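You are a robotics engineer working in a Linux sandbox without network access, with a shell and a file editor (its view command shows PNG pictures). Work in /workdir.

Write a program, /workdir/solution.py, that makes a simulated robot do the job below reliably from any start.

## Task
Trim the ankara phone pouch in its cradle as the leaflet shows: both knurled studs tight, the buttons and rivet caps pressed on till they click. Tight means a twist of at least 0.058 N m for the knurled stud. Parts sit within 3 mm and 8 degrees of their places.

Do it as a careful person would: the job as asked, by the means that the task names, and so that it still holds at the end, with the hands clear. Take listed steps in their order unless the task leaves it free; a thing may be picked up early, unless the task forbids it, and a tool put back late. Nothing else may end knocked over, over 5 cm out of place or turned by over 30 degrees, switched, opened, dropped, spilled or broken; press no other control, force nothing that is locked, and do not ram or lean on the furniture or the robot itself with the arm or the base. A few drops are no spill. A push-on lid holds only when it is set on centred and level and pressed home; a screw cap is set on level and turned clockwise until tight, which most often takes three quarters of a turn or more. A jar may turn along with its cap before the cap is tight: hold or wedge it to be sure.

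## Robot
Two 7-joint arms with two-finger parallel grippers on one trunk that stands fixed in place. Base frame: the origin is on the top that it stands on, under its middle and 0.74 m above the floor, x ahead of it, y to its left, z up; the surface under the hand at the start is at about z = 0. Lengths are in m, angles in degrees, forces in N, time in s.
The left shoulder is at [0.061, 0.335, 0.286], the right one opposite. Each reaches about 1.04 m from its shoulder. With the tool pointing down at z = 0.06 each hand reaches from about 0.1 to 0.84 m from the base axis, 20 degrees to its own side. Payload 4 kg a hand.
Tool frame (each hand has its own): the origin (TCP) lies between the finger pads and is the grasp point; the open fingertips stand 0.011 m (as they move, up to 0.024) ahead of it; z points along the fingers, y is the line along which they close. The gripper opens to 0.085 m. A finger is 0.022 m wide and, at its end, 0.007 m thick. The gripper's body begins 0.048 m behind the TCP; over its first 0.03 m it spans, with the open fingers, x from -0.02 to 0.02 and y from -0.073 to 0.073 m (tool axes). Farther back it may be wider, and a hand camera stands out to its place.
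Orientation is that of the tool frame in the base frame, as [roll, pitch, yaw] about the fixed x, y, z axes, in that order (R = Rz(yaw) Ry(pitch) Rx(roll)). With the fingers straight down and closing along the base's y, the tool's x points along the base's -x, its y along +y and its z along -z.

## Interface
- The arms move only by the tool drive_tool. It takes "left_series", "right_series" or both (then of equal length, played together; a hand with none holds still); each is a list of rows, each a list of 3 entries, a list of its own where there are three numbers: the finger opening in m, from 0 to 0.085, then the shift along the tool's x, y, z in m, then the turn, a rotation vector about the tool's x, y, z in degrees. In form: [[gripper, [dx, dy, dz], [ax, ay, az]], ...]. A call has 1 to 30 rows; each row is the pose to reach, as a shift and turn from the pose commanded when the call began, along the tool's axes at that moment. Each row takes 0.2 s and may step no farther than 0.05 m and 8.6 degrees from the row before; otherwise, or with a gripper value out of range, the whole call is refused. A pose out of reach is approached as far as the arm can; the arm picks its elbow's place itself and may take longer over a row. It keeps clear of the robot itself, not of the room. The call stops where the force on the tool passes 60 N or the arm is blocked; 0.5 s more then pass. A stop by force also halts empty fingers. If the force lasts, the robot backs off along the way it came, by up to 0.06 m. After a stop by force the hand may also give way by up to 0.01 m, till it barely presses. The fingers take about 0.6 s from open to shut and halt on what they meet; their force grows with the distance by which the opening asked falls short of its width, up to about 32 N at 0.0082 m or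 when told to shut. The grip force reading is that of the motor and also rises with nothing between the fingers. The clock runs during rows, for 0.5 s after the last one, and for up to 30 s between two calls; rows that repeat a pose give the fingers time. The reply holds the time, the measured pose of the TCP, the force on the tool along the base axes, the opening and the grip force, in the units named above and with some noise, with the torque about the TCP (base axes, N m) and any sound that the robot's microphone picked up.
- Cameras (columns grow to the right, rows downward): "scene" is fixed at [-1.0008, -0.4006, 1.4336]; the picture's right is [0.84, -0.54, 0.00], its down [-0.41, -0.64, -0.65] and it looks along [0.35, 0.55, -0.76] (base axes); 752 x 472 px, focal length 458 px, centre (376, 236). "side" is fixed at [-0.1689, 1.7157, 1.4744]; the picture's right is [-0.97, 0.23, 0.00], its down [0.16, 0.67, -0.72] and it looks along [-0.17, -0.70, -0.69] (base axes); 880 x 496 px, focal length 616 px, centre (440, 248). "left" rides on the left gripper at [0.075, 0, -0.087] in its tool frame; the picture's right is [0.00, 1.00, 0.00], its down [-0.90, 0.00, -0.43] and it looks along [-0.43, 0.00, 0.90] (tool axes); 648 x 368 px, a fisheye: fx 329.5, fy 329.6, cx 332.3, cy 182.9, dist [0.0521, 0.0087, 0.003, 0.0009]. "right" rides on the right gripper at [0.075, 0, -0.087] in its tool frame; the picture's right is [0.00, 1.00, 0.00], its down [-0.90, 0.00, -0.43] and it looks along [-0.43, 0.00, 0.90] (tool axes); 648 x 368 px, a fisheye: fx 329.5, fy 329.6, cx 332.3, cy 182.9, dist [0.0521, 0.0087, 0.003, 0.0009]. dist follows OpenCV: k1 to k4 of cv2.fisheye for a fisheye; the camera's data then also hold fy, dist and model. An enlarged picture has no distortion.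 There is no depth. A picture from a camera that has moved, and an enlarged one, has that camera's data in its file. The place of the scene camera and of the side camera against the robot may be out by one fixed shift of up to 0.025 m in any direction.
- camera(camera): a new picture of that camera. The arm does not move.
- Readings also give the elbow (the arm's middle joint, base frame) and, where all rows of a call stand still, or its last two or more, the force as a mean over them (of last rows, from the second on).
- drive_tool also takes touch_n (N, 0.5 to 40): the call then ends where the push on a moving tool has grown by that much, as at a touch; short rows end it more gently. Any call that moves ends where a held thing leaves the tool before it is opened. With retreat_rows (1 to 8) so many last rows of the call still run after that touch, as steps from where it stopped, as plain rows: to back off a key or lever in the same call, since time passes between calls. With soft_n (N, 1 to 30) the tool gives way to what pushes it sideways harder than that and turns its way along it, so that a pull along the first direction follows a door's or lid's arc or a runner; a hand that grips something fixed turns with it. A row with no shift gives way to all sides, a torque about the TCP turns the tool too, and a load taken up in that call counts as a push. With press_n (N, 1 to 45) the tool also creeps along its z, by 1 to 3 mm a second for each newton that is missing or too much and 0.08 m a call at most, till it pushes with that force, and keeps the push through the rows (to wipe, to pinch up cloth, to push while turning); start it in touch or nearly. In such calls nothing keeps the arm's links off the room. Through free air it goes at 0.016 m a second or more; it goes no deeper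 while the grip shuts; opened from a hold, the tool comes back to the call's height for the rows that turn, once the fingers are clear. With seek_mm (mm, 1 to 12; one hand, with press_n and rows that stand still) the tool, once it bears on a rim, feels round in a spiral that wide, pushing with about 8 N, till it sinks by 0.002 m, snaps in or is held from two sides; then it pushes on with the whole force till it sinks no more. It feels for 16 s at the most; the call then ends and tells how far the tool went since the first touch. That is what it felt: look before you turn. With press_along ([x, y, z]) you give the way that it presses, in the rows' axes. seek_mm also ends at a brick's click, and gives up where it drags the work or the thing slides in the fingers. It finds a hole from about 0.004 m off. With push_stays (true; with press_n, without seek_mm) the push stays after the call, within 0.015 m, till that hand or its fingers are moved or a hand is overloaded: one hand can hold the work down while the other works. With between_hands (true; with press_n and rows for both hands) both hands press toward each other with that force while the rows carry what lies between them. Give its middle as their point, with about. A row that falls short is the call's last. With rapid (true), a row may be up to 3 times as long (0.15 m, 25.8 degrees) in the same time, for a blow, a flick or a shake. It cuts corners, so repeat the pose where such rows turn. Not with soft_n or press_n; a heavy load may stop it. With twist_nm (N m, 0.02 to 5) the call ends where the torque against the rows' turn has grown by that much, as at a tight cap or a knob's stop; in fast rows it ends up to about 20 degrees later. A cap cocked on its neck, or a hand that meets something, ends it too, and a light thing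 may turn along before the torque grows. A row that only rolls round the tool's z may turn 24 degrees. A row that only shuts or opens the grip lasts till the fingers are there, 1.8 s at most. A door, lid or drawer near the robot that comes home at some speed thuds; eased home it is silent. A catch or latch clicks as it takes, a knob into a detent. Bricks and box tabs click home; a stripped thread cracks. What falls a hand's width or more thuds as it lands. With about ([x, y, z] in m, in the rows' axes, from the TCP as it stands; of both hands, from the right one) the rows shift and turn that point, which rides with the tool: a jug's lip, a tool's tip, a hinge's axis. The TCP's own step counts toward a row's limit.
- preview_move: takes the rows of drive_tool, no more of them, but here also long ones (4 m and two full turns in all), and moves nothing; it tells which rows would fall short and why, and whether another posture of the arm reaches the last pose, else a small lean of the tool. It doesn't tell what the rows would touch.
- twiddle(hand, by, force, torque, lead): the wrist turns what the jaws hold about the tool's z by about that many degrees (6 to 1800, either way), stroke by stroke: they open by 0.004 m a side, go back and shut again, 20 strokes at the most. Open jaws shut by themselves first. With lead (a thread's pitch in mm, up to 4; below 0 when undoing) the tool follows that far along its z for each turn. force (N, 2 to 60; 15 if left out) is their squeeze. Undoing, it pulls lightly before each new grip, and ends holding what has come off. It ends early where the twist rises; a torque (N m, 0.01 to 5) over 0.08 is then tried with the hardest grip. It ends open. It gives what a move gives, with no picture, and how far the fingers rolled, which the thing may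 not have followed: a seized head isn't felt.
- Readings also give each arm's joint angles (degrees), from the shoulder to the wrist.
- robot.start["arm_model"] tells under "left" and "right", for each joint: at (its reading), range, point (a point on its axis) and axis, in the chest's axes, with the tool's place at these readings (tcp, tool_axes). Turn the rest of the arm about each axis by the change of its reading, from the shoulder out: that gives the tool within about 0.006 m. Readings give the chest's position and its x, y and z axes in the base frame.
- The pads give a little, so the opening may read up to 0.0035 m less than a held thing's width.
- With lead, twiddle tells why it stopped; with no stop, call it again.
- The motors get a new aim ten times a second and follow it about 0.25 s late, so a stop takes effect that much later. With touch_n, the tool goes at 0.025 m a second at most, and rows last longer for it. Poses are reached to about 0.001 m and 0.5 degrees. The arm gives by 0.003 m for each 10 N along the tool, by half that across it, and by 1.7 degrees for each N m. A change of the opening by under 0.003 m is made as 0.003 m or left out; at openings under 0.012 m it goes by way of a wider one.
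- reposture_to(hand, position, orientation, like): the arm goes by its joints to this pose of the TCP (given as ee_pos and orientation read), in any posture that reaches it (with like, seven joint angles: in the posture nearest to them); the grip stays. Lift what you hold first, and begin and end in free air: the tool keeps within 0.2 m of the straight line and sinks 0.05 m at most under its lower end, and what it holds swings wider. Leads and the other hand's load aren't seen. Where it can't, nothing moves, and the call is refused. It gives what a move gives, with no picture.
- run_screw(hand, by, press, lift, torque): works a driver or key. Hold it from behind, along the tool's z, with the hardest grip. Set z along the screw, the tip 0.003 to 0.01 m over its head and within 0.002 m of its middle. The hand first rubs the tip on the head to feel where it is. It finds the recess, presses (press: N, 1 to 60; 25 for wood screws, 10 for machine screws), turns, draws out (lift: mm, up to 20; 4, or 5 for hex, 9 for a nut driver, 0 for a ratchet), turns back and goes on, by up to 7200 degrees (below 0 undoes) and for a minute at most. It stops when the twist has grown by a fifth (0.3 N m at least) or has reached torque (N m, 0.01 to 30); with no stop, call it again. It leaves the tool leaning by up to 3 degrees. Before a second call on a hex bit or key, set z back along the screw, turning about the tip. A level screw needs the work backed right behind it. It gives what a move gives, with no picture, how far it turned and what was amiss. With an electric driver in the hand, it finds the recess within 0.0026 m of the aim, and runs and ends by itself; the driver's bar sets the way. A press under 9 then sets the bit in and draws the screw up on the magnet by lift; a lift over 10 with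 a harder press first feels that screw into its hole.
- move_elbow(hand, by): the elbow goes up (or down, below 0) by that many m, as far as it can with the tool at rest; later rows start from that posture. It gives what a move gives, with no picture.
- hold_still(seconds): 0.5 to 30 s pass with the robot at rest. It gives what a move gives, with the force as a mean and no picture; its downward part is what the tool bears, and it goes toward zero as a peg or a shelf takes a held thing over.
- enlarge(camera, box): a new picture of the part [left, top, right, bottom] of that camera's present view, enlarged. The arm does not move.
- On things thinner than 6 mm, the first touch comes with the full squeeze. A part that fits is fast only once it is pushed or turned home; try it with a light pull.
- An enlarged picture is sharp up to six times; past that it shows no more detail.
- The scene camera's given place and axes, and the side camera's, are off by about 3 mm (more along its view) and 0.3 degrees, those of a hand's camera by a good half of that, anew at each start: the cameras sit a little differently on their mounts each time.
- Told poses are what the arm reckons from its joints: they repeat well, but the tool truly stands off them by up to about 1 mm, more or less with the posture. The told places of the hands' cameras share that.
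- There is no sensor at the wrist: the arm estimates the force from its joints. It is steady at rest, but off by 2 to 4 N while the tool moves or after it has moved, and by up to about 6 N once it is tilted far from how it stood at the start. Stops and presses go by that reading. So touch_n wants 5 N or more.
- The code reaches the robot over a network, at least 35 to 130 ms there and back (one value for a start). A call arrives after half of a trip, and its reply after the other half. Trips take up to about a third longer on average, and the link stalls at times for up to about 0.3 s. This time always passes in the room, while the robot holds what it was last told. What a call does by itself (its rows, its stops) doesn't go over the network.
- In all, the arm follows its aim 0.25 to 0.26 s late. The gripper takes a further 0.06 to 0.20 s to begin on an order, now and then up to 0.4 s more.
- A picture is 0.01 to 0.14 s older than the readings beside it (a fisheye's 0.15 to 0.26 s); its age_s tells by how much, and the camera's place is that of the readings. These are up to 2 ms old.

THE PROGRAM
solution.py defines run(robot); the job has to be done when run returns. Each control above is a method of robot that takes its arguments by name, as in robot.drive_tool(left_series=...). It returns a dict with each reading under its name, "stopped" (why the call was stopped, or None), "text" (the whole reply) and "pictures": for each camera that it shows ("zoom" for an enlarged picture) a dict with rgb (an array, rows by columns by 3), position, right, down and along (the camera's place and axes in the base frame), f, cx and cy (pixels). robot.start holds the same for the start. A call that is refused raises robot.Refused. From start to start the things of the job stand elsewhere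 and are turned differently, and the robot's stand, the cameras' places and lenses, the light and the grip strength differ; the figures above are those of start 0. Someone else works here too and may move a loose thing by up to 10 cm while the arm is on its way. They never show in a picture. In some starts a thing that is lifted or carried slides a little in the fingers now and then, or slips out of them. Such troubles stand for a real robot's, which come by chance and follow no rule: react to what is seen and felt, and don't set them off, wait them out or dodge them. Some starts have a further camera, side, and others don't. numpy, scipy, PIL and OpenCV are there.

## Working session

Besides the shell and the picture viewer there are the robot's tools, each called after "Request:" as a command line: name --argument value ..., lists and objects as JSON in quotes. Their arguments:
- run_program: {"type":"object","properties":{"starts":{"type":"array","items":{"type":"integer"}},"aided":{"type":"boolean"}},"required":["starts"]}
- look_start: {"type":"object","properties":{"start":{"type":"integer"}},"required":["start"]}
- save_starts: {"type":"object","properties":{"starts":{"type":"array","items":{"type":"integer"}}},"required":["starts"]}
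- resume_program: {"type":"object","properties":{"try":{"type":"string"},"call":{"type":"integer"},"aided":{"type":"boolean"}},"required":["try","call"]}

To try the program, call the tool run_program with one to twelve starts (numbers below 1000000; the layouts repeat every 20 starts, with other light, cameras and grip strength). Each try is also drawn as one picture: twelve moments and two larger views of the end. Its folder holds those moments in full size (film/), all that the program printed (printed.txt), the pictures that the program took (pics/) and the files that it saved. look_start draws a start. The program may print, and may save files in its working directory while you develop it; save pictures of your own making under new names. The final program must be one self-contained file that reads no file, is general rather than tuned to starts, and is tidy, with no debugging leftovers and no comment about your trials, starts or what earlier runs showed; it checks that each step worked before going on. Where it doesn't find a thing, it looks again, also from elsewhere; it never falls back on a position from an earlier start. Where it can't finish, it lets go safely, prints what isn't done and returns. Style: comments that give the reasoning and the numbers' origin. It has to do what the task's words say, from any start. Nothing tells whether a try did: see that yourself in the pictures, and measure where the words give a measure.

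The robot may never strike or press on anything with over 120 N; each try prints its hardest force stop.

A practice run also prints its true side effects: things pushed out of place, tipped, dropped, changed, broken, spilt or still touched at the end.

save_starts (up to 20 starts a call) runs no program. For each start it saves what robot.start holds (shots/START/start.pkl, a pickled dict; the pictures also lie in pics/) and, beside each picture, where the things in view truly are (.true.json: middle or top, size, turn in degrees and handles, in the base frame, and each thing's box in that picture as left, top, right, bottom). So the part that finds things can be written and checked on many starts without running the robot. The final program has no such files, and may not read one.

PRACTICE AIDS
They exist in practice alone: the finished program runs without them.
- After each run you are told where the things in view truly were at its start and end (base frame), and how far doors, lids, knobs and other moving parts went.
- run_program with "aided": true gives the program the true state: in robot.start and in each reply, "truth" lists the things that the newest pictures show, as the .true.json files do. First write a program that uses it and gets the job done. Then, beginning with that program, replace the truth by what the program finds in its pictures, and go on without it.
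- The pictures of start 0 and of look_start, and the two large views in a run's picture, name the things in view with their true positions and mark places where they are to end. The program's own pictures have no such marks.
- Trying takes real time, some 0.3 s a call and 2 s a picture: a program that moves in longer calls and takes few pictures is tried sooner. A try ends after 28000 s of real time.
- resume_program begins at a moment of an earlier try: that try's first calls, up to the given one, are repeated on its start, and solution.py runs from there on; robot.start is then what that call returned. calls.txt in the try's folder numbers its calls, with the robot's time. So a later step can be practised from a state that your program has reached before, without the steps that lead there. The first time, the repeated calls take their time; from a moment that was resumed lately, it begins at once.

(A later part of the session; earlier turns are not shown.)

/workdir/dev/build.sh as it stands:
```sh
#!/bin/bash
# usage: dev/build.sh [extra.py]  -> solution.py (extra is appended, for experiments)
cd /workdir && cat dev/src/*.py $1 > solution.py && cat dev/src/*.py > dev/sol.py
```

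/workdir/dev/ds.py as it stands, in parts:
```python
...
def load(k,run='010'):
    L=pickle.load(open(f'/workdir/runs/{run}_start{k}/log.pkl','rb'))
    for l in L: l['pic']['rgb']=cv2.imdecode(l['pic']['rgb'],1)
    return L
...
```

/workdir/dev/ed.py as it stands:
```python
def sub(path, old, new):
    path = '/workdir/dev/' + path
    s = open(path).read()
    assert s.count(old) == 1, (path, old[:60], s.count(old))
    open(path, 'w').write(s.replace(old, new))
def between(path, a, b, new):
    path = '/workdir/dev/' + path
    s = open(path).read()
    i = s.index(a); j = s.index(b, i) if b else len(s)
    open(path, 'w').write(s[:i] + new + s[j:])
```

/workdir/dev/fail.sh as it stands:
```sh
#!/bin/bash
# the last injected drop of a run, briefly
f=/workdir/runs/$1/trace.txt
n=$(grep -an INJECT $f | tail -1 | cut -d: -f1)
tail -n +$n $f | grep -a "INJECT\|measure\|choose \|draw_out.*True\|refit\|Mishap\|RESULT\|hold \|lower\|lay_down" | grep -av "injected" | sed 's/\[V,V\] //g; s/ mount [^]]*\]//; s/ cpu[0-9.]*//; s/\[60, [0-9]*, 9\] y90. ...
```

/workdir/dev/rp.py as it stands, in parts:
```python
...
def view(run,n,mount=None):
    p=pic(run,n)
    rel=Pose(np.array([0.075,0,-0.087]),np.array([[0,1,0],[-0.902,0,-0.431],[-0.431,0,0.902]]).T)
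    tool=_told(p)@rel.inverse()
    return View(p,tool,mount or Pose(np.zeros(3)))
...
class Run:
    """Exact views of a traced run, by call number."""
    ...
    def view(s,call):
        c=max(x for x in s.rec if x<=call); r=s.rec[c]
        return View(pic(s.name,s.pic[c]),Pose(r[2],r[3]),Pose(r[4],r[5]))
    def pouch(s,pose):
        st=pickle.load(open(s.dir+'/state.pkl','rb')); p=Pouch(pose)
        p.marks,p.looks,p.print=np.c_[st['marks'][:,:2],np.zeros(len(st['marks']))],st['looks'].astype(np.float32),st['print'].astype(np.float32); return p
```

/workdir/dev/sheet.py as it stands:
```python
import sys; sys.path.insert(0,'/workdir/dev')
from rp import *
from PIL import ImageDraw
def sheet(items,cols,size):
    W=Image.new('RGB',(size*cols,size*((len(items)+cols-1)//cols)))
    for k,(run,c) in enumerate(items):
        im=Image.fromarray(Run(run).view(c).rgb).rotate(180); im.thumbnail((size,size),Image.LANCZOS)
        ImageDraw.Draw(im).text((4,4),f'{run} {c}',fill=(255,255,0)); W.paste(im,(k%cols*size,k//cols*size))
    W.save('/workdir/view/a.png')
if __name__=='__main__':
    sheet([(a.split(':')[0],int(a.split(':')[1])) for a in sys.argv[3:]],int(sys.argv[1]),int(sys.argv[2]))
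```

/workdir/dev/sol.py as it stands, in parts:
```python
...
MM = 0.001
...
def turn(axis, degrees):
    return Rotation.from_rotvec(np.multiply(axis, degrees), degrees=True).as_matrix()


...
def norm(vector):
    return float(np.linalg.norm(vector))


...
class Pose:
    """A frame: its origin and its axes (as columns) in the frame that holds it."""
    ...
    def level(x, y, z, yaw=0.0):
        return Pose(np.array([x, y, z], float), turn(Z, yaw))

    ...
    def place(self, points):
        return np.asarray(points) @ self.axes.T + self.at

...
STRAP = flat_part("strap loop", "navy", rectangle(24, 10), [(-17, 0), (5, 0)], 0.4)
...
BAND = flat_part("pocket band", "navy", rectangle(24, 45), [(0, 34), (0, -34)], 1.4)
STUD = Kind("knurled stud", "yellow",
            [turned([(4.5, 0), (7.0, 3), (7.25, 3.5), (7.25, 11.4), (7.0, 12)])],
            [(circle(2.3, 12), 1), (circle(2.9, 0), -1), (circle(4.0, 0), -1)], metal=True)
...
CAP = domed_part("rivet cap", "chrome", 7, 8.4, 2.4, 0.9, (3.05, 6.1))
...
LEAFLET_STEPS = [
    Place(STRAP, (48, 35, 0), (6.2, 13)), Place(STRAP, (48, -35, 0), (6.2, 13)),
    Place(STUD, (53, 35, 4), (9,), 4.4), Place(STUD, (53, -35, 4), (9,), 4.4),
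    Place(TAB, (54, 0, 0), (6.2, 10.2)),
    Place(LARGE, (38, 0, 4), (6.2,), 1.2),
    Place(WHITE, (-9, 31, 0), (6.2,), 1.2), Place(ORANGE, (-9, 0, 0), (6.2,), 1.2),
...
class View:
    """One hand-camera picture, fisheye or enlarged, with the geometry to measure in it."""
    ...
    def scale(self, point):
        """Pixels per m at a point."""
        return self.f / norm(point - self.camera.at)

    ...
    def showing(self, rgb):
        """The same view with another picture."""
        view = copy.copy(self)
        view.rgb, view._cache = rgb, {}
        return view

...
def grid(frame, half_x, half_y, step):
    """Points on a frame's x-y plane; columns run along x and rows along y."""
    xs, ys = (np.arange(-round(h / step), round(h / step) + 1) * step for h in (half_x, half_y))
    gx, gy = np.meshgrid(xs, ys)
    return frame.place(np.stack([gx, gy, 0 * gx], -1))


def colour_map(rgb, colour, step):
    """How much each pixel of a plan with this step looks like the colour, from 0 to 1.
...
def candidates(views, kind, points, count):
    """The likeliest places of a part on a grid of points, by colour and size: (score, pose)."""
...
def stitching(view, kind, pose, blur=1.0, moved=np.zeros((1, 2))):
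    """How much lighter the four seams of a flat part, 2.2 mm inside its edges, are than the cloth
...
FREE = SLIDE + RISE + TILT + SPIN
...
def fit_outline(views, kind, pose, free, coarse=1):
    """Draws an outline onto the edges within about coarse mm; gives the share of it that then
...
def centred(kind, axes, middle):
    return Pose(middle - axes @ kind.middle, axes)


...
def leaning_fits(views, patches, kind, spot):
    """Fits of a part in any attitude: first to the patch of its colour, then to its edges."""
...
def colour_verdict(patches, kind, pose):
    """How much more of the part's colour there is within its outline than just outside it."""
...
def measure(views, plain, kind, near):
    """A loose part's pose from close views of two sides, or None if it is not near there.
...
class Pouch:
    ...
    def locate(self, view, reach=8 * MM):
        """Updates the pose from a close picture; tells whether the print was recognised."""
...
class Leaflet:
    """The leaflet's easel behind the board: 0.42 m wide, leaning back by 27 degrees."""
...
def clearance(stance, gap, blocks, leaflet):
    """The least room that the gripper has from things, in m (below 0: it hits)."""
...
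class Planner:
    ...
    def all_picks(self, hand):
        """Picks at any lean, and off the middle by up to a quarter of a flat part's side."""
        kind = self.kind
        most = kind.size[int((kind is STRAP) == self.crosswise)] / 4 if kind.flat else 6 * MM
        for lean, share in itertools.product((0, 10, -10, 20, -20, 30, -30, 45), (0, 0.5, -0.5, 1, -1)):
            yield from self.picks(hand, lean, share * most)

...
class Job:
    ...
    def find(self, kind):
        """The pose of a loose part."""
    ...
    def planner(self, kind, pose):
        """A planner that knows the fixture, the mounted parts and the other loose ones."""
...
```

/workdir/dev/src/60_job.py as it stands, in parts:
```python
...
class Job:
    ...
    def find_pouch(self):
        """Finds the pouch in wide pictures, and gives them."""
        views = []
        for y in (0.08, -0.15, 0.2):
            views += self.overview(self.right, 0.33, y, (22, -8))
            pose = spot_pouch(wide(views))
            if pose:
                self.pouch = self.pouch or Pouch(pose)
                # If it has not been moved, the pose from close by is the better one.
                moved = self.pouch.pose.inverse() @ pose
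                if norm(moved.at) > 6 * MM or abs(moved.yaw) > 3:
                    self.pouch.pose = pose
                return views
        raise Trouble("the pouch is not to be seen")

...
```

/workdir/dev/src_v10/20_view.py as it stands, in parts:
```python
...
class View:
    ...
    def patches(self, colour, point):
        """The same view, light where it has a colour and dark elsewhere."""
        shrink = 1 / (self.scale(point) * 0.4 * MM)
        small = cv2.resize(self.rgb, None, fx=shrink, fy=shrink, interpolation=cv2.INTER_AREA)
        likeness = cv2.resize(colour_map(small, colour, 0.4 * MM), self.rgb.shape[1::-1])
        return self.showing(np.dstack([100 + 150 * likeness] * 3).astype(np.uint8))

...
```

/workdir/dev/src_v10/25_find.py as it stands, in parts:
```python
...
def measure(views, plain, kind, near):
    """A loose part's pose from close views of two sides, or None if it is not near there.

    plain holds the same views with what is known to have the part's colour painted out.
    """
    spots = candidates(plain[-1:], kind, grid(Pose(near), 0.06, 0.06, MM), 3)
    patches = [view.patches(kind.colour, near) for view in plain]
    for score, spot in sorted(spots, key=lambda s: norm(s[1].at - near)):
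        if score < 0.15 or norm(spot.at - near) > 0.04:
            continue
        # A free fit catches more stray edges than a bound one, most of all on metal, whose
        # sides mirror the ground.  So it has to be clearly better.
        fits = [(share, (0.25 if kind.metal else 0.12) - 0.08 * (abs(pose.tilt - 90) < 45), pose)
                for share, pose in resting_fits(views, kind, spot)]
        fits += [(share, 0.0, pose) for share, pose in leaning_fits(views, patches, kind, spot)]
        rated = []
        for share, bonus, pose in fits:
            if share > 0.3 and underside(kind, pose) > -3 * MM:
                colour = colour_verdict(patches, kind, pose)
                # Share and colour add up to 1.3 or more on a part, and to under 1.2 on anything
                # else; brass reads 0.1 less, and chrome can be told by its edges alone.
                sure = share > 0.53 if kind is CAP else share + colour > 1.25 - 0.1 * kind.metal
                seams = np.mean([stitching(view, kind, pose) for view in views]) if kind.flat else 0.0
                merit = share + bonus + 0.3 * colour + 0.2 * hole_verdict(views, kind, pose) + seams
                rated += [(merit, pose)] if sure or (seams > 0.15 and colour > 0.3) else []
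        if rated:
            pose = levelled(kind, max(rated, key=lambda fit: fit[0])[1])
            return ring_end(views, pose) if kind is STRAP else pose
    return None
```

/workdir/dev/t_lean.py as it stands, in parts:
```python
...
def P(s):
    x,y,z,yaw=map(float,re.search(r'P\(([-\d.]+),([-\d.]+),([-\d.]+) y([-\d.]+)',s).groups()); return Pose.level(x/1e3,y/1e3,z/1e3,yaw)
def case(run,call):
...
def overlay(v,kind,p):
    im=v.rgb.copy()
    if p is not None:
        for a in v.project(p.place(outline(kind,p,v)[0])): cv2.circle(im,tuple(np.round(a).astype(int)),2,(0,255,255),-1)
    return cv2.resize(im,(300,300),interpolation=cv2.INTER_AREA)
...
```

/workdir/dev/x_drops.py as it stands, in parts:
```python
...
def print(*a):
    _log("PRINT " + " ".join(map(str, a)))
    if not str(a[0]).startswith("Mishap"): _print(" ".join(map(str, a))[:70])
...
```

```bash
cd /workdir; bash dev/build.sh
for s in 22 25 28 31; do echo "$s: $(grep -a RESULT runs/026_start$s/trace.txt | awk '{printf "%s:%s/%s@%s ", $4,$5,$7,$11}')"; done; dev/fail.sh 026_start22 24 165
```

```text
22: strap35:ok/1@63 knurled35:ok/1@211 knurled-35:ok/3@309 closing0:ok/1@574 large0:again/1@684 large0:ok/1@748 white31:ok/1@856 orange0:ok/1@969 green-31:ok/1@1189 pocket0:FAILED/6@1355 
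25: strap35:ok/1@67 knurled35:ok/1@217 knurled-35:ok/1@363 closing0:ok/1@484 large0:again/1@576 large0:ok/4@660 white31:ok/1@962 orange0:ok/1@1026 green-31:ok/1@1168 pocket0:ok/1@1267 rivet34:again/1@1329 rivet34:ok/1@1448 rivet-34:ok/2@1620 
28: strap35:ok/1@67 knurled35:ok/1@218 knurled-35:ok/1@358 closing0:ok/1@456 large0:again/1@555 large0:ok/1@612 white31:ok/1@725 orange0:ok/2@877 green-31:ok/1@1022 pocket0:ok/2@1180 rivet34:again/1@1364 rivet34:ok/1@1487 rivet-34:ok/2@1612 
31: strap35:ok/2@65 knurled35:ok/1@272 knurled-35:ok/1@375 closing0:ok/1@478 large0:again/1@594 large0:ok/1@679 white31:ok/1@802 orange0:ok/1@953 green-31:ok/1@1122 pocket0:FAILED/6@1229 
1355 1744 INJECT pocket at S(302.9,208.2,76.1 y-180 l0)
1412 1803 measure pocket [303.6, 209.0, 28.9] -> None TRUE [300, 206, 38] y-89.0 t21 q=0.27,0.16
1418 1811 measure pocket [303.3, 213.2, 21.0] -> None TRUE [300, 206, 38] y-89.0 t21 q=0.17,0.14
1418 1811 PRINT Mishap: no loose pocket band is to be seen
1467 1870 measure pocket [303.4, 208.6, 28.7] -> None TRUE [300, 206, 38] y-89.0 t21 q=0.14,0.12
1473 1877 measure pocket [302.1, 212.1, 21.0] -> None TRUE [300, 206, 38] y-89.0 t21 q=0.17,0.11
1473 1877 PRINT Mishap: no loose pocket band is to be seen
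1521 1935 measure pocket [303.4, 209.1, 29.7] -> None TRUE [300, 206, 38] y-89.0 t21 q=0.18,0.12
1527 1943 measure pocket [304.5, 212.2, 21.0] -> None TRUE [300, 206, 38] y-89.0 t21 q=0.17,0.11
1527 1943 PRINT Mishap: no loose pocket band is to be seen
1582 2005 measure pocket [303.9, 209.3, 29.7] -> None TRUE [300, 206, 38] y-89.0 t21 q=0.12,0.09
1588 2012 measure pocket [301.8, 211.6, 21.0] -> None TRUE [300, 206, 38] y-89.0 t21 q=0.17,0.12
1588 2012 PRINT Mishap: no loose pocket band is to be seen
1636 2069 measure pocket [303.8, 208.9, 29.4] -> None TRUE [300, 206, 38] y-89.0 t21 q=0.23,0.16
1642 2076 measure pocket [301.6, 212.0, 21.0] -> P(301.3,207.2,35.3 y90.6 t21.2) TRUE [300, 206, 38] y-89.0 t21 q=0.20,0.12
1645 2084 choose plans36 -> Plan(12.9 right S(301.3,206.5,67.8 y-134 l0) S(318.5,216.6,55.3 y-134 l0) a0 BENCH)
1651 2098 draw_out pocket P(301.3,207.2,35.3 y90.6 t21.2) -> True TRUE [300, 206, 38] y-89.0 t21
1658 2107 measure pocket [309.9, 211.5, 37.2] -> None TRUE [300, 206, 38] y-89.0 t21 q=0.25,0.14
1658 2107 PRINT Mishap: no loose pocket band is to be seen
1707 2163 measure pocket [303.5, 208.8, 28.7] -> None TRUE [300, 206, 38] y-89.0 t21 q=0.15,0.10
1707 2163 PRINT Mishap: no loose pocket band is to be seen
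1707 2163 RESULT pocket0 FAILED attempts 6 time 419 from 1355 TRUE [300, 206, 38] y-89.0 t21
```

```bash
cd /workdir; dev/fail.sh 026_start31 24 165
```

```text
1229 1746 INJECT pocket at S(286.3,264.5,90.0 y-180 l-6)
1268 1788 PRINT Mishap: the pouch's print is not recognised
1320 1845 PRINT Mishap: the pouch's print is not recognised
1367 1894 PRINT Mishap: the pouch's print is not recognised
1404 1935 PRINT Mishap: the pouch's print is not recognised
1456 1991 PRINT Mishap: the pouch's print is not recognised
1503 2038 PRINT Mishap: the pouch's print is not recognised
1503 2038 RESULT pocket0 FAILED attempts 6 time 293 from 1229 TRUE [289, 271, 17] y-89.0 t14
```

```bash
cd /workdir; awk '$1>=1229 && $1<=1370' runs/026_start31/trace.txt | grep -av "loose \|free_hands\|survey" | cut -c1-130 | head -24; python3 dev/sheet.py 4 330 026_start31:1267 026_start31:1268 026_start31:1319 026_start31:1320 026_start22:1409 026_start22:1411 026_start22:1415 026_start22:1417
```

```text
1229  1746   INJECT pocket at S(286.3,264.5,90.0 y-180 l-6)
1229  1746  !! set_down _Injected: 
1229  1746 !! fit _Injected: 
1263  1774 > fit  pocket0
1267  1788  locate False P(253.2,193.5,27.0 y-90.0 t0.0) 6/86
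1268  1788  locate False P(253.2,193.5,27.0 y-90.0 t0.0) 9/246
1268  1788 !! fit Trouble: the pouch's print is not recognised
1268  1788 PRINT Mishap: the pouch's print is not recognised
1315  1828 > fit  pocket0
1319  1845  locate False P(253.2,193.5,27.0 y-90.0 t0.0) 7/107
1320  1845  locate False P(253.2,193.5,27.0 y-90.0 t0.0) 7/298
1320  1845 !! fit Trouble: the pouch's print is not recognised
1320  1845 PRINT Mishap: the pouch's print is not recognised
1362  1878 > fit  pocket0
1366  1894  locate False P(253.2,193.5,27.0 y-90.0 t0.0) 6/89
1367  1894  locate False P(253.2,193.5,27.0 y-90.0 t0.0) 7/169
1367  1894 !! fit Trouble: the pouch's print is not recognised
1367  1894 PRINT Mishap: the pouch's print is not recognised
```

View /workdir/view/a.png

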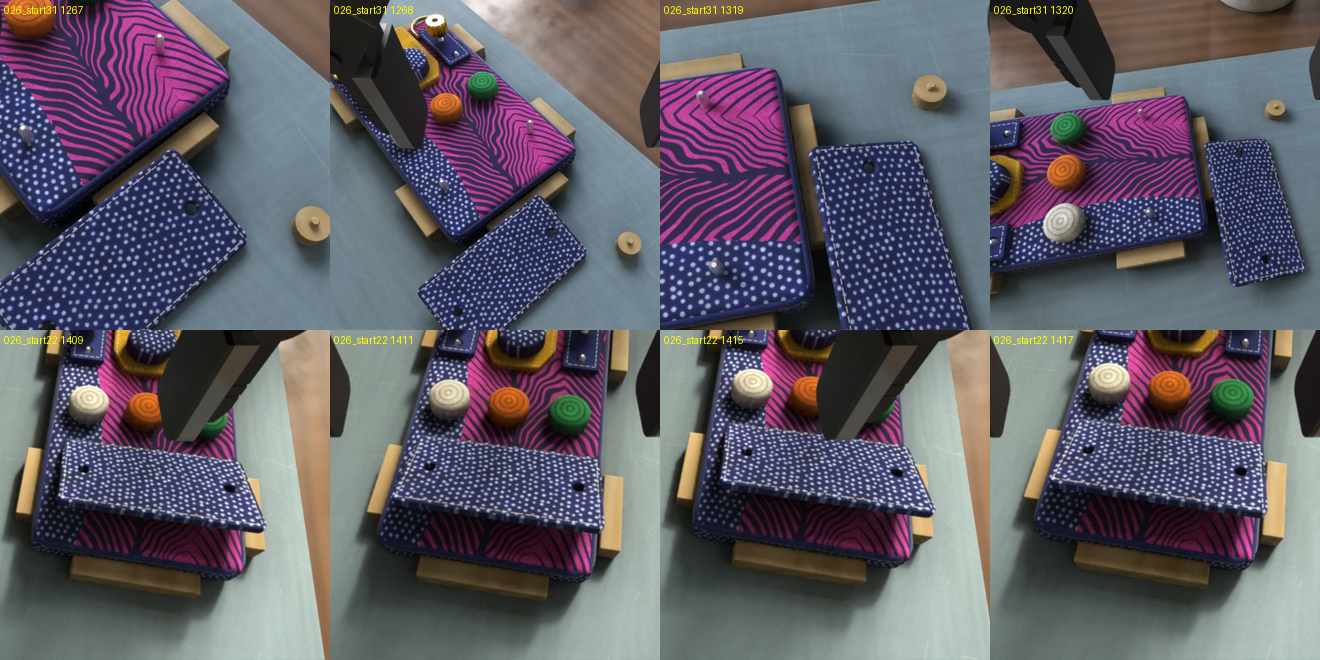

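```bash
cd /workdir; cat dev/rp.py dev/t_lean.py; head -20 dev/x_drag.py
```

```text
"""Views from a run's saved pictures."""
import sys,glob,json,os,pickle;sys.path.insert(0,'/workdir/dev')
import numpy as np, cv2, ds
from sol import *
from PIL import Image
_s=pickle.load(open('/workdir/shots/0/start.pkl','rb'))
def _told(p): return Pose(np.array(p['position'],float),np.array([p[n] for n in ('right','down','along')],float).T)
KN={'strap loop':STRAP,'tab':TAB,'band':BAND,'stud':STUD,'large':LARGE,'white':WHITE,'orange cov':ORANGE,'green cov':GREEN,'rivet':CAP}
def pic(run,n):
    f=[f for f in glob.glob(f'/workdir/runs/{run}/pics/{n:03d}_*.png') if 'scene' not in f and 'side' not in f][0]
    p=json.load(open(f[:-4]+'.json'));p['rgb']=np.array(Image.open(f).convert('RGB'));return p
def numbers(run): return sorted({int(os.path.basename(f)[:3]) for f in glob.glob(f'/workdir/runs/{run}/pics/*.png')})
def view(run,n,mount=None):
    p=pic(run,n)
    rel=Pose(np.array([0.075,0,-0.087]),np.array([[0,1,0],[-0.902,0,-0.431],[-0.431,0,0.902]]).T)
    tool=_told(p)@rel.inverse()
    return View(p,tool,mount or Pose(np.zeros(3)))
def truth0(k):
    T={}
    for f in glob.glob(f'/workdir/shots/{k%20}/pics/*.true.json'):
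        d=json.load(open(f))
        for t in (d if isinstance(d,list) else d['things']): T[(t['name'],tuple(t['centre']))]=t
    return list(T.values())
class Run:
    """Exact views of a traced run, by call number."""
    def __init__(s,name):
        import pn
        s.dir,calls,pics=pn.table(name); s.name=os.path.basename(s.dir); s.pic=dict(zip(calls[-len(pics):],pics)); s.rec={}
        f=open(s.dir+'/views.pkl','rb')
        while True:
            try: r=pickle.load(f)
            except EOFError: break
            s.rec[r[0]]=r
        s.trace=open(s.dir+'/trace.txt',errors='ignore').read().splitlines()
    def view(s,call):
        c=max(x for x in s.rec if x<=call); r=s.rec[c]
        return View(pic(s.name,s.pic[c]),Pose(r[2],r[3]),Pose(r[4],r[5]))
    def pouch(s,pose):
        st=pickle.load(open(s.dir+'/state.pkl','rb')); p=Pouch(pose)
        p.marks,p.looks,p.print=np.c_[st['marks'][:,:2],np.zeros(len(st['marks']))],st['looks'].astype(np.float32),st['print'].astype(np.float32); return p
import sys,time; sys.path.insert(0,'/workdir/dev')
from rp import *
import sol,re
def P(s):
    x,y,z,yaw=map(float,re.search(r'P\(([-\d.]+),([-\d.]+),([-\d.]+) y([-\d.]+)',s).groups()); return Pose.level(x/1e3,y/1e3,z/1e3,yaw)
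def case(run,call):
    R=Run(run); line=[l for l in R.trace if l.split()[0]==str(call) and ' measure ' in l][0]
    kind=[k for k in KINDS if k.name.split()[0]==line.split('[V,V] [V,V] ')[1].split()[0]][0]
    near=np.array(eval(re.search(r' (\[[-\d., ]+\]) ->',line).group(1)))/1e3
    pouch=P([l for l in R.trace if ' locate ' in l and int(l.split()[0])<=call][-1])
    start=max(int(l.split()[0]) for l in R.trace if '> inspect' in l and int(l.split()[0])<call)
    cs=[c for c in sorted(R.rec) if start<c<=call][:2]
    views=[R.view(c) for c in cs]; p=R.pouch(pouch)
    plain=[p.without_print(v) for v in views] if kind.colour=='navy' else views
    return views,plain,kind,near,line[line.find('TRUE'):]
def overlay(v,kind,p):
    im=v.rgb.copy()
    if p is not None:
        for a in v.project(p.place(outline(kind,p,v)[0])): cv2.circle(im,tuple(np.round(a).astype(int)),2,(0,255,255),-1)
    return cv2.resize(im,(300,300),interpolation=cv2.INTER_AREA)
if __name__=='__main__':
    T=[]
    for a in sys.argv[1:]:
        views,plain,kind,near,tr=case(a.split(':')[0],int(a.split(':')[1])); t0=time.time()
        p=measure(views,plain,kind,near)
        print(a,None if p is None else (np.round(p.place(kind.middle)*1e3).tolist(),round(p.yaw),round(p.tilt)),tr[:90],'%.0fs'%(time.time()-t0))
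        T.append(np.vstack([overlay(views[-1],kind,p),overlay(plain[-1].patches(kind.colour,near),kind,p)]))
    Image.fromarray(np.hstack(T)).save('/workdir/view/a.png')


def _experiment(robot):
    job = Job(robot)
    def where(hand, key, near):
        hand.gap = 0.0
        hand.move(hand.stance.raised(0.14))
        r = robot.camera(camera="scene"); r2 = robot.camera(camera=hand.side)
        ts = [t for t in list(r["truth"]) + list(r2["truth"]) if key in t["name"]]
        t = min(ts, key=lambda t: norm(np.array(t["centre"][:2]) - near[:2]))
        _log("  %s at %s yaw %s tilt %s; board %s" % (key, t["centre"], t["yaw"], t.get("tilt"), [t["centre"] for t in r["truth"] if "board" in t["name"]]))
        return np.array(t["centre"])
    for hand, key, at, moves in ((job.right, "tab", (.287, -.041), [(-25, 0, 4), (-25, 0, 4), (0, -30, 4), (0, 30, 6)]),
                                 (job.right, "strap", (.362, -.024), [(10, 0, 4), (25, 0, 4), (20, 0, 3), (0, -30, 6)]),
                                 (job.left, "band", (.377, .34), [(28, 0, 4), (25, 0, 4), (0, -30, 4), (0, -30, 6)])):
        at = np.array([*at, 0.0])
        hand.gap = 0.0
        job.travel(hand, Stance(at + [0, 0, 0.14], hand.easy_yaw))
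        for dx, dy, force in moves:
            at = where(hand, key, at)
```

```bash
cd /workdir; cat > /tmp/t22.py <<'EOF'
import sys; sys.path.insert(0,'/workdir/dev')
from t_lean import *
T=[]
for call in (1412,1418,1467,1521):
    views,plain,kind,near,tr=case('026_start22',call)
    spots = candidates(plain[-1:], kind, grid(Pose(near), 0.06, 0.06, MM), 3)
    print(call,[(round(s,2),np.round(p.at*1e3).tolist(),round(p.yaw)) for s,p in spots])
    patches=[v.patches(kind.colour,near) for v in plain]
    true=centred(BAND,turn(Z,-89)@turn(Y,21),np.array([.300,.206,.038]))
    for c in (4,2,1): sh,true=fit_outline(views,kind,true,FREE,c)
    print('  true start: share %.2f colour %.2f seams %.2f'%(sh,colour_verdict(patches,kind,true),np.mean([stitching(v,kind,true) for v in views])),np.round(true.place(kind.middle)*1e3),round(true.tilt))
    if spots:
        fits=sorted(leaning_fits(views,patches,kind,spots[0][1]),key=lambda f:-f[0])[:3]
        print('  best',[("%.2f"%s,np.round(p.place(kind.middle)*1e3).tolist(),round(p.tilt)) for s,p in fits])
    T.append(np.vstack([overlay(views[-1],kind,true),overlay(patches[-1],kind,true)]))
Image.fromarray(np.hstack(T)).save('/workdir/view/a.png')
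EOF
python3 /tmp/t22.py
```

```text
1412 [(0.56, [306.0, 205.0, 29.0], 96)]
  true start: share 0.56 colour 0.74 seams 0.17 [301. 207.  37.] 21
  best [('0.54', [301.0, 206.0, 35.0], 20), ('0.54', [301.0, 206.0, 35.0], 20), ('0.46', [303.0, 208.0, 38.0], 23)]
1418 [(0.57, [302.0, 199.0, 21.0], 84)]
  true start: share 0.46 colour 0.74 seams 0.08 [301. 206.  36.] 20
  best [('0.52', [301.0, 203.0, 32.0], 19), ('0.52', [301.0, 203.0, 32.0], 19), ('0.51', [301.0, 203.0, 32.0], 19)]
1467 [(0.81, [304.0, 212.0, 29.0], 90)]
  true start: share 0.34 colour 0.79 seams -0.01 [299. 207.  35.] 17
  best [('0.33', [303.0, 208.0, 30.0], 44), ('0.33', [303.0, 208.0, 30.0], 44), ('0.30', [302.0, 211.0, 27.0], 28)]
1521 [(0.71, [297.0, 210.0, 30.0], 90)]
  true start: share 0.49 colour 0.75 seams 0.29 [301. 206.  37.] 21
  best [('0.36', [299.0, 209.0, 29.0], 22), ('0.36', [299.0, 209.0, 29.0], 22), ('0.35', [299.0, 209.0, 29.0], 21)]
```

View /workdir/view/a.png

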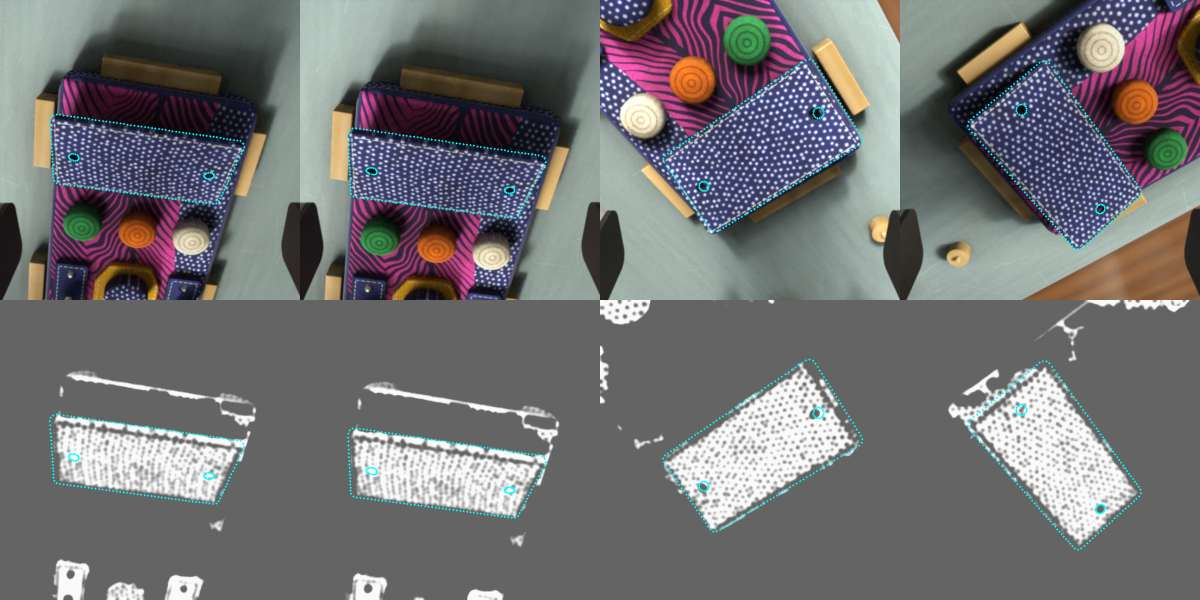

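```bash
cd /workdir; cat > /tmp/t22b.py <<'EOF'
import sys,time,pickle,types; sys.path.insert(0,'/workdir/dev')
from sol import *
R=types.SimpleNamespace(start=pickle.load(open('/workdir/shots/0/start.pkl','rb')))
job=Job(R); job.pouch=types.SimpleNamespace(pose=Pose.level(.3035,.1515,.027,-90))
job.leaflet=Leaflet.__new__(Leaflet); job.leaflet.foot=Pose.level(.51,.15,0)
job.done=LEAFLET_STEPS[:9]; job.in_reach=lambda *a: True
def f(s): return "(%.0f,%.0f,%.0f y%.0f l%.0f)"%(*(s.at*1e3),s.yaw,s.lean)
for z in (.0375,.035,.032):
    pose=centred(BAND,turn(Z,-89)@turn(Y,21),np.array([.301,.2065,z]))
    pl=job.planner(BAND,pose)
    ps=sorted((p for h in job.hands for p in pl.all_picks(h)),key=lambda p:p.cost)
    print(z,["%.1f %s a%.0f room %.1f"%(p.cost,f(p.pick),p.aside*1e3,1e3*clearance(p.pick,pl.gap,pl.blocks,job.leaflet)) for p in ps[:3]])
EOF
python3 /tmp/t22b.py
cat > /tmp/tloc.py <<'EOF'
import sys,time; sys.path.insert(0,'/workdir/dev')
from t_lean import *
R=Run('026_start31')
for c in [c for c in sorted(R.rec) if 1229<c<1246]:
    v=R.view(c)
    if v.dist is None:
        for y in (.1505,.1935):
            p=R.pouch(Pose.level(.2532,y,.027,-90)); t=time.time(); ok=p.locate(v,8*MM if y<.16 else .25)
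            print(c,y,ok,np.round(p.pose.at*1e3,1),"%.1fs"%(time.time()-t),len(p.marks))
EOF
python3 /tmp/tloc.py
```

```text
0.0375 ['11.1 (281,206,53 y-179 l30) a-11 room 1.5', '11.9 (285,206,53 y-179 l20) a-11 room 1.3', '12.1 (281,206,53 y1 l-30) a11 room 1.5']
0.035 ['12.7 (281,206,51 y-179 l30) a-11 room 1.0', '13.3 (276,206,49 y-179 l45) a-11 room 0.8', '13.7 (281,206,51 y1 l-30) a11 room 1.0']
0.032 ['37.8 (301,206,45 y-179 l0) a0 room -2.4', '37.8 (301,206,45 y-179 l0) a0 room -2.4', '37.9 (304,207,47 y-179 l-10) a0 room -2.4']
1236 0.1505 False [253.2 150.5  27. ] 0.2s 12870
1236 0.1935 False [253.2 193.5  27. ] 1.1s 12870
1237 0.1505 True [253.  150.4  27.4] 0.2s 12870
1237 0.1935 True [253.  150.4  27.1] 4.8s 12870
1241 0.1505 False [253.2 150.5  27. ] 0.2s 12870
1241 0.1935 False [253.2 193.5  27. ] 1.4s 12870
1242 0.1505 True [253.2 150.   27.3] 0.3s 12870
1242 0.1935 True [253.3 150.1  26.8] 4.9s 12870
```

```bash
cd /workdir; python3 - <<'EOF'
import sys; sys.path.insert(0,'/workdir/dev')
from ed import *
J='src/60_job.py'
between(J,'''                # If it has not been moved, the pose from close by''','''                return views
''','''                # A navy part that lies against the pouch misleads the wide pictures, so its print
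                # counts for more: first where it was, and then anywhere near.
                for reach in (8 * MM, 0.25):
                    if any(self.pouch.locate(view, reach) for view in views):
                        break
                    self.pouch.pose = pose
''')
sub('src/25_find.py','''                # else; brass reads 0.1 less, and chrome can be told by its edges alone.
                sure = share > 0.53 if kind is CAP else share + colour > 1.25 - 0.1 * kind.metal
''','''                # else; brass and the band read 0.1 less, and chrome is told by its edges alone.
                least = 1.15 if kind in (STUD, BAND) else 1.25
                sure = share > 0.53 if kind is CAP else share + colour > least
''')
EOF
bash dev/build.sh
cat > /tmp/tloc2.py <<'EOF'
import sys,time; sys.path.insert(0,'/workdir/dev')
from t_lean import *
for run in ('026_start22','026_start25','026_start28','026_start31','023_start40','023_start41'):
    R=Run(run); out=''
    for l in [l for l in R.trace if '> survey' in l][1:]:
        c0=int(l.split()[0]); pose=P([l for l in R.trace if ' locate True' in l and int(l.split()[0])<=c0][-1])
        p=R.pouch(pose); cs=[c for c in sorted(R.rec) if c>c0][:6]
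        n=sum(copy.copy(p).locate(v) for v in map(R.view,cs) if v.dist is None); out+=str(n)
    print(run,out,flush=True)
EOF
python3 /tmp/tloc2.py; python3 dev/t_lean.py 026_start22:{1412,1418,1467,1473,1521,1527,1582,1588} | cut -c1-110
```

```text
026_start22:1412 ([301.0, 206.0, 35.0], 91, 20) TRUE [300, 206, 38] y-89.0 t21 cpu2.5 q=0.27,0.16 2s
026_start22:1418 ([301.0, 203.0, 32.0], 92, 19) TRUE [300, 206, 38] y-89.0 t21 cpu2.3 q=0.17,0.14 2s
026_start22:1467 None TRUE [300, 206, 38] y-89.0 t21 cpu2.3 q=0.14,0.12 2s
026_start22:1473 None TRUE [300, 206, 38] y-89.0 t21 cpu2.4 q=0.17,0.11 2s
026_start22:1521 None TRUE [300, 206, 38] y-89.0 t21 cpu2.4 q=0.18,0.12 2s
026_start22:1527 None TRUE [300, 206, 38] y-89.0 t21 cpu2.3 q=0.17,0.11 2s
026_start22:1582 None TRUE [300, 206, 38] y-89.0 t21 cpu2.2 q=0.12,0.09 2s
026_start22:1588 None TRUE [300, 206, 38] y-89.0 t21 cpu2.3 q=0.17,0.12 2sTraceback (most recent call last):
  File "/tmp/tloc2.py", line 6, in <module>
    c0=int(l.split()[0]); pose=P([l for l in R.trace if ' locate True' in l and int(l.split()[0])<=c0][-1])
                                 ~~~~~~~~~~~~~~~~~~~~~~~~~~~~~~~~~~~~~~~~~~~~~~~~~~~~~~~~~~~~~~~~~~~~~^^^^
IndexError: list index out of range
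```

```bash
cd /workdir; cat > dev/t_navy.py <<'EOF'
import sys,time,re; sys.path.insert(0,'/workdir/dev')
from t_lean import *
import t_lean, sol, functools
t_lean.Run=functools.lru_cache(1)(Run)
mode=sys.argv[1]
def patches(self, colour, point):
    shrink = 1 / (self.scale(point) * 0.4 * MM)
    small = cv2.resize(self.rgb, None, fx=shrink, fy=shrink, interpolation=cv2.INTER_AREA)
    like = colour_map(small, colour, 0.4 * MM).astype(np.float32)
    like = cv2.morphologyEx(like, cv2.MORPH_CLOSE, cv2.getStructuringElement(cv2.MORPH_ELLIPSE,(int(mode),)*2))
    likeness = cv2.resize(like, self.rgb.shape[1::-1])
    return self.showing(np.dstack([100 + 150 * likeness] * 3).astype(np.uint8))
if mode!='0': View.patches=patches
res={}
for run in sorted(os.path.basename(d) for d in glob.glob('/workdir/runs/02[126]_start*')):
    R=t_lean.Run(run); last=None
    for l in R.trace:
        m=re.match(r'\s*(\d+) .* measure \[V,V\] \[V,V\] (pocket|strap|large) ',l)
        if not m: continue
        tr=[(np.array(eval(a))/1e3,float(t)) for a,t in re.findall(r'(\[[-\d, ]+\]) y[-\d.]+ t(\d+)',l[l.find('TRUE'):])]
        try: views,plain,kind,near,_=case(run,int(m[1]))
        except IndexError: continue
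        close=[t for t in tr if norm((t[0]-near)[:2])<.03]
        if close and close[0][1]==0 and abs(close[0][0][2]-.019)<.0045 and abs(near[2]-.021)<.001 and close[0][0][2]>.018: continue
        p=measure(views,plain,kind,near)
        if p is None: v='miss' if close else 'none'
        else:
            mid=p.place(kind.middle+(8.5*MM*X if kind is STRAP else 0)); t=min(tr,key=lambda t:norm(t[0]-mid))
            dt=abs(p.tilt-t[1]); dt=min(dt,abs(180-p.tilt-t[1])) if kind.flat else dt
            v='ok' if norm(t[0]-mid)<.0045 and dt<10 else 'off' if norm(t[0]-mid)<.015 else 'FALSE'
        res.setdefault(m[2]+' '+v,[]).append(run[1:3]+'.'+run[9:]+':'+m[1])
for k in sorted(res): print(mode,k,len(res[k]),' '.join(res[k][:9]) if k.split()[1] in('FALSE',) else '')
EOF
sed -i "s/P(\[l for l in R.trace if ' locate True' in l and int(l.split()\[0\])<=c0\]\[-1\])/P(min([l for l in R.trace if ' locate True' in l],key=lambda l:abs(int(l.split()[0])-c0)))/" /tmp/tloc2.py
export OMP_NUM_THREADS=1 OPENBLAS_NUM_THREADS=1
(python3 dev/t_navy.py 0 > /tmp/navy0.txt 2>&1 &) ; python3 /tmp/tloc2.py; python3 dev/t_navy.py 7 > /tmp/navy7.txt 2>&1; sleep 5; paste /tmp/navy0.txt /tmp/navy7.txt | cut -c1-200
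```

```text
026_start22 42222222222222221
026_start25 22222222222222222
026_start28 2222222222110000
026_start31 4222222222222222
023_start40 2
023_start41 2
Still running in the background as job /tmp/bash_jobs.1000/a9a3d24250e4 (pid 11310).
```

```bash
cat /tmp/navy0.txt; echo; cat /tmp/navy7.txt
```

```text
0 large miss 7 
0 large none 14 
0 large ok 23 
0 pocket miss 11 
0 pocket none 18 
0 pocket off 3 
0 pocket ok 52 
0 strap none 29 
0 strap off 1 
0 strap ok 99 

7 large miss 6 
7 large none 14 
7 large ok 24 
7 pocket none 18 
7 pocket off 9 
7 pocket ok 57 
7 strap none 29 
7 strap off 2 
7 strap ok 98 
```

```bash
cd /workdir; python3 - <<'EOF'
import sys; sys.path.insert(0,'/workdir/dev')
from ed import *
sub('src/25_find.py','''                # else; brass and the band read 0.1 less, and chrome is told by its edges alone.
                least = 1.15 if kind in (STUD, BAND) else 1.25
                sure = share > 0.53 if kind is CAP else share + colour > least
''','''                # else; brass reads 0.1 less, and chrome can be told by its edges alone.
                sure = share > 0.53 if kind is CAP else share + colour > 1.25 - 0.1 * kind.metal
''')
sub('src/20_view.py','''        likeness = cv2.resize(colour_map(small, colour, 0.4 * MM), self.rgb.shape[1::-1])
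''','''        likeness = colour_map(small, colour, 0.4 * MM).astype(np.float32)
        if colour == "navy":
            # Its white dots and seams, under 2.8 mm wide, belong to it.
            likeness = cv2.morphologyEx(likeness, cv2.MORPH_CLOSE,
                                        cv2.getStructuringElement(cv2.MORPH_ELLIPSE, (7, 7)))
        likeness = cv2.resize(likeness, self.rgb.shape[1::-1])
''')
EOF
bash dev/build.sh; grep -a "measure.* large .*-> None" runs/02[26]_start*/trace.txt | sed 's/runs.//; s/.trace.txt//; s/\[V,V\] //g; s/ cpu.*//; s/ q=.*//' | awk '{print}' | python3 -c "
import sys,re,numpy as np
for l in sys.stdin:
    a,b=[np.array(eval(x)) for x in re.findall(r'\[[-\d., ]+\]',l)[:2]]
    if np.hypot(*(a-b)[:2])<30: print(' '.join(l.split()))"; python3 dev/t_lean.py 026_start22:{1412,1418,1467,1473,1521,1582} | cut -c1-100
```

```text
022_start24: 694 1051 measure large [251.7, 163.0, 37.0] -> None TRUE [249, 145, 37] y-89.0 t0
022_start24: 700 1056 measure large [253.6, 151.9, 21.0] -> None TRUE [249, 145, 37] y-89.0 t0
022_start24: 706 1061 measure large [252.1, 121.9, 21.0] -> None TRUE [249, 145, 37] y-89.0 t0
026_start25: 743 997 measure large [302.1, 162.0, 36.6] -> None TRUE [305, 166, 41] y-161.0 t24
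026_start25: 749 1005 measure large [307.9, 180.5, 21.0] -> None TRUE [305, 166, 41] y-161.0 t24
026_start25: 755 1013 measure large [303.4, 147.5, 21.0] -> None TRUE [305, 166, 41] y-161.0 t24
026_start25: 805 1072 measure large [302.0, 162.2, 36.5] -> None TRUE [305, 166, 41] y-161.0 t24
026_start25: 811 1079 measure large [309.4, 182.9, 21.0] -> None TRUE [305, 166, 41] y-161.0 t24
026_start25: 823 1096 measure large [304.9, 145.4, 21.0] -> None TRUE [305, 166, 41] y-161.0 t24
026_start22:1412 ([301.0, 206.0, 35.0], 91, 20) TRUE [300, 206, 38] y-89.0 t21 cpu2.5 q=0.27,0.16 2s
026_start22:1418 ([301.0, 203.0, 32.0], 92, 19) TRUE [300, 206, 38] y-89.0 t21 cpu2.3 q=0.17,0.14 2s
026_start22:1467 None TRUE [300, 206, 38] y-89.0 t21 cpu2.3 q=0.14,0.12 2s
026_start22:1473 ([300.0, 207.0, 35.0], 90, 11) TRUE [300, 206, 38] y-89.0 t21 cpu2.4 q=0.17,0.11 2s
026_start22:1521 None TRUE [300, 206, 38] y-89.0 t21 cpu2.4 q=0.18,0.12 2s
026_start22:1582 None TRUE [300, 206, 38] y-89.0 t21 cpu2.2 q=0.12,0.09 2s
```

```bash
cd /workdir; cat > /tmp/t22.py <<'EOF'
import sys; sys.path.insert(0,'/workdir/dev')
from t_lean import *
T=[]
for run,call in (('026_start22',1467),('026_start22',1521),('026_start22',1582),('026_start25',743),('026_start25',805)):
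    views,plain,kind,near,tr=case(run,call)
    spots = candidates(plain[-1:], kind, grid(Pose(near), 0.06, 0.06, MM), 3)
    print(call,[(round(s,2),np.round(p.at*1e3).tolist()) for s,p in spots])
    patches=[v.patches(kind.colour,near) for v in plain]; fits=[(0,None)]
    if spots:
        sp=min(spots,key=lambda s:norm(s[1].at-near))[1]
        fits=sorted(leaning_fits(views,patches,kind,sp),key=lambda f:-f[0])[:3:2]
        print('  best',[("%.2f c%.2f"%(s,colour_verdict(patches,kind,p)),np.round(p.place(kind.middle)*1e3).tolist(),round(p.tilt)) for s,p in fits])
    T.append(np.vstack([overlay(views[-1],kind,fits[0][1]),overlay(patches[-1],kind,fits[0][1]),overlay(patches[0],kind,fits[0][1])]))
Image.fromarray(cv2.resize(np.hstack(T),None,fx=.8,fy=.8,interpolation=cv2.INTER_AREA)).save('/workdir/view/a.png')
EOF
python3 /tmp/t22.py
```

```text
1467 [(0.81, [304.0, 212.0, 29.0])]
  best [('0.33 c0.76', [303.0, 208.0, 30.0], 44), ('0.33 c0.76', [303.0, 208.0, 30.0], 44)]
1521 [(0.71, [297.0, 210.0, 30.0])]
  best [('0.35 c0.80', [299.0, 208.0, 31.0], 16), ('0.35 c0.77', [299.0, 208.0, 36.0], 2)]
1582 [(0.82, [304.0, 210.0, 30.0])]
  best [('0.34 c0.88', [300.0, 209.0, 34.0], 7), ('0.33 c0.88', [300.0, 209.0, 34.0], 7)]
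743 [(0.4, [300.0, 170.0, 37.0])]
  best [('0.84 c0.58', [304.0, 168.0, 42.0], 24), ('0.40 c0.31', [299.0, 165.0, 38.0], 105)]
805 [(0.5, [302.0, 168.0, 36.0]), (0.19, [272.0, 166.0, 36.0])]
  best [('0.47 c0.63', [303.0, 167.0, 37.0], 58), ('0.43 c0.63', [301.0, 167.0, 34.0], 59)]
```

View /workdir/view/a.png

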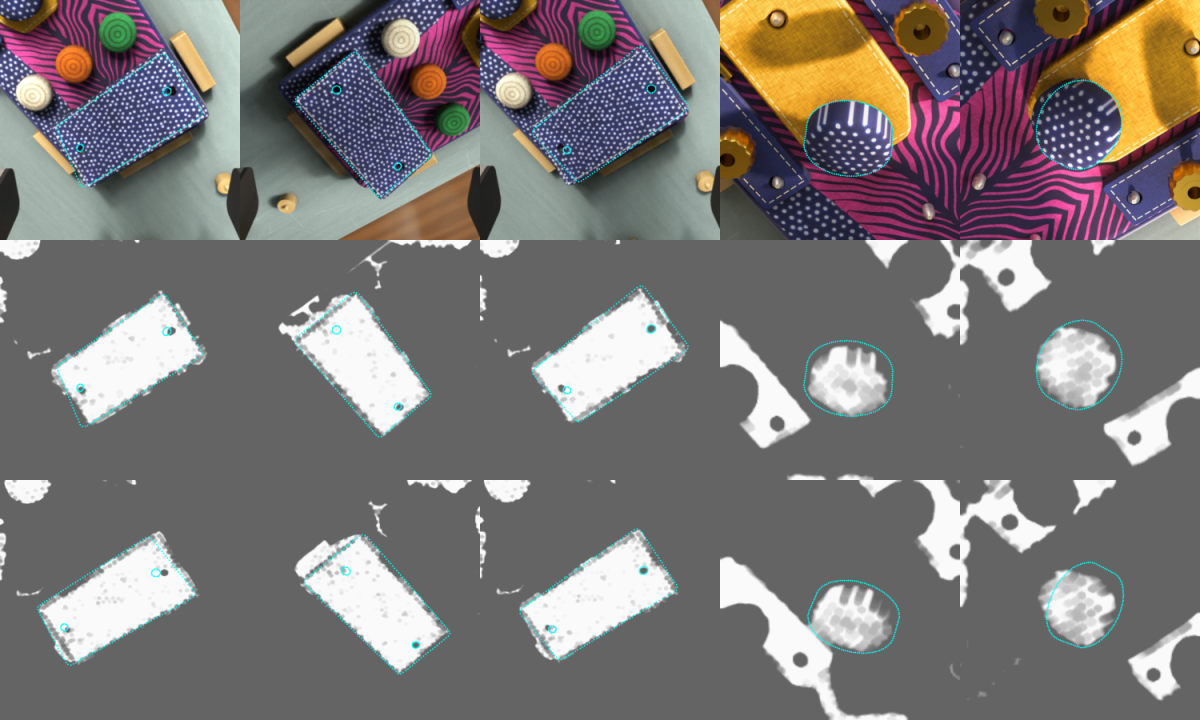

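```bash
cd /workdir; rm -rf dev/src_v11; cp -r dev/src dev/src_v11
printf '\n_STEPS = {6: 0, 7: 0, 8: 0, 9: 5}\n' > dev/x_band.py; bash dev/build.sh "dev/trace.py dev/x_drops.py dev/x_band.py"
```

```text
(no output)
```

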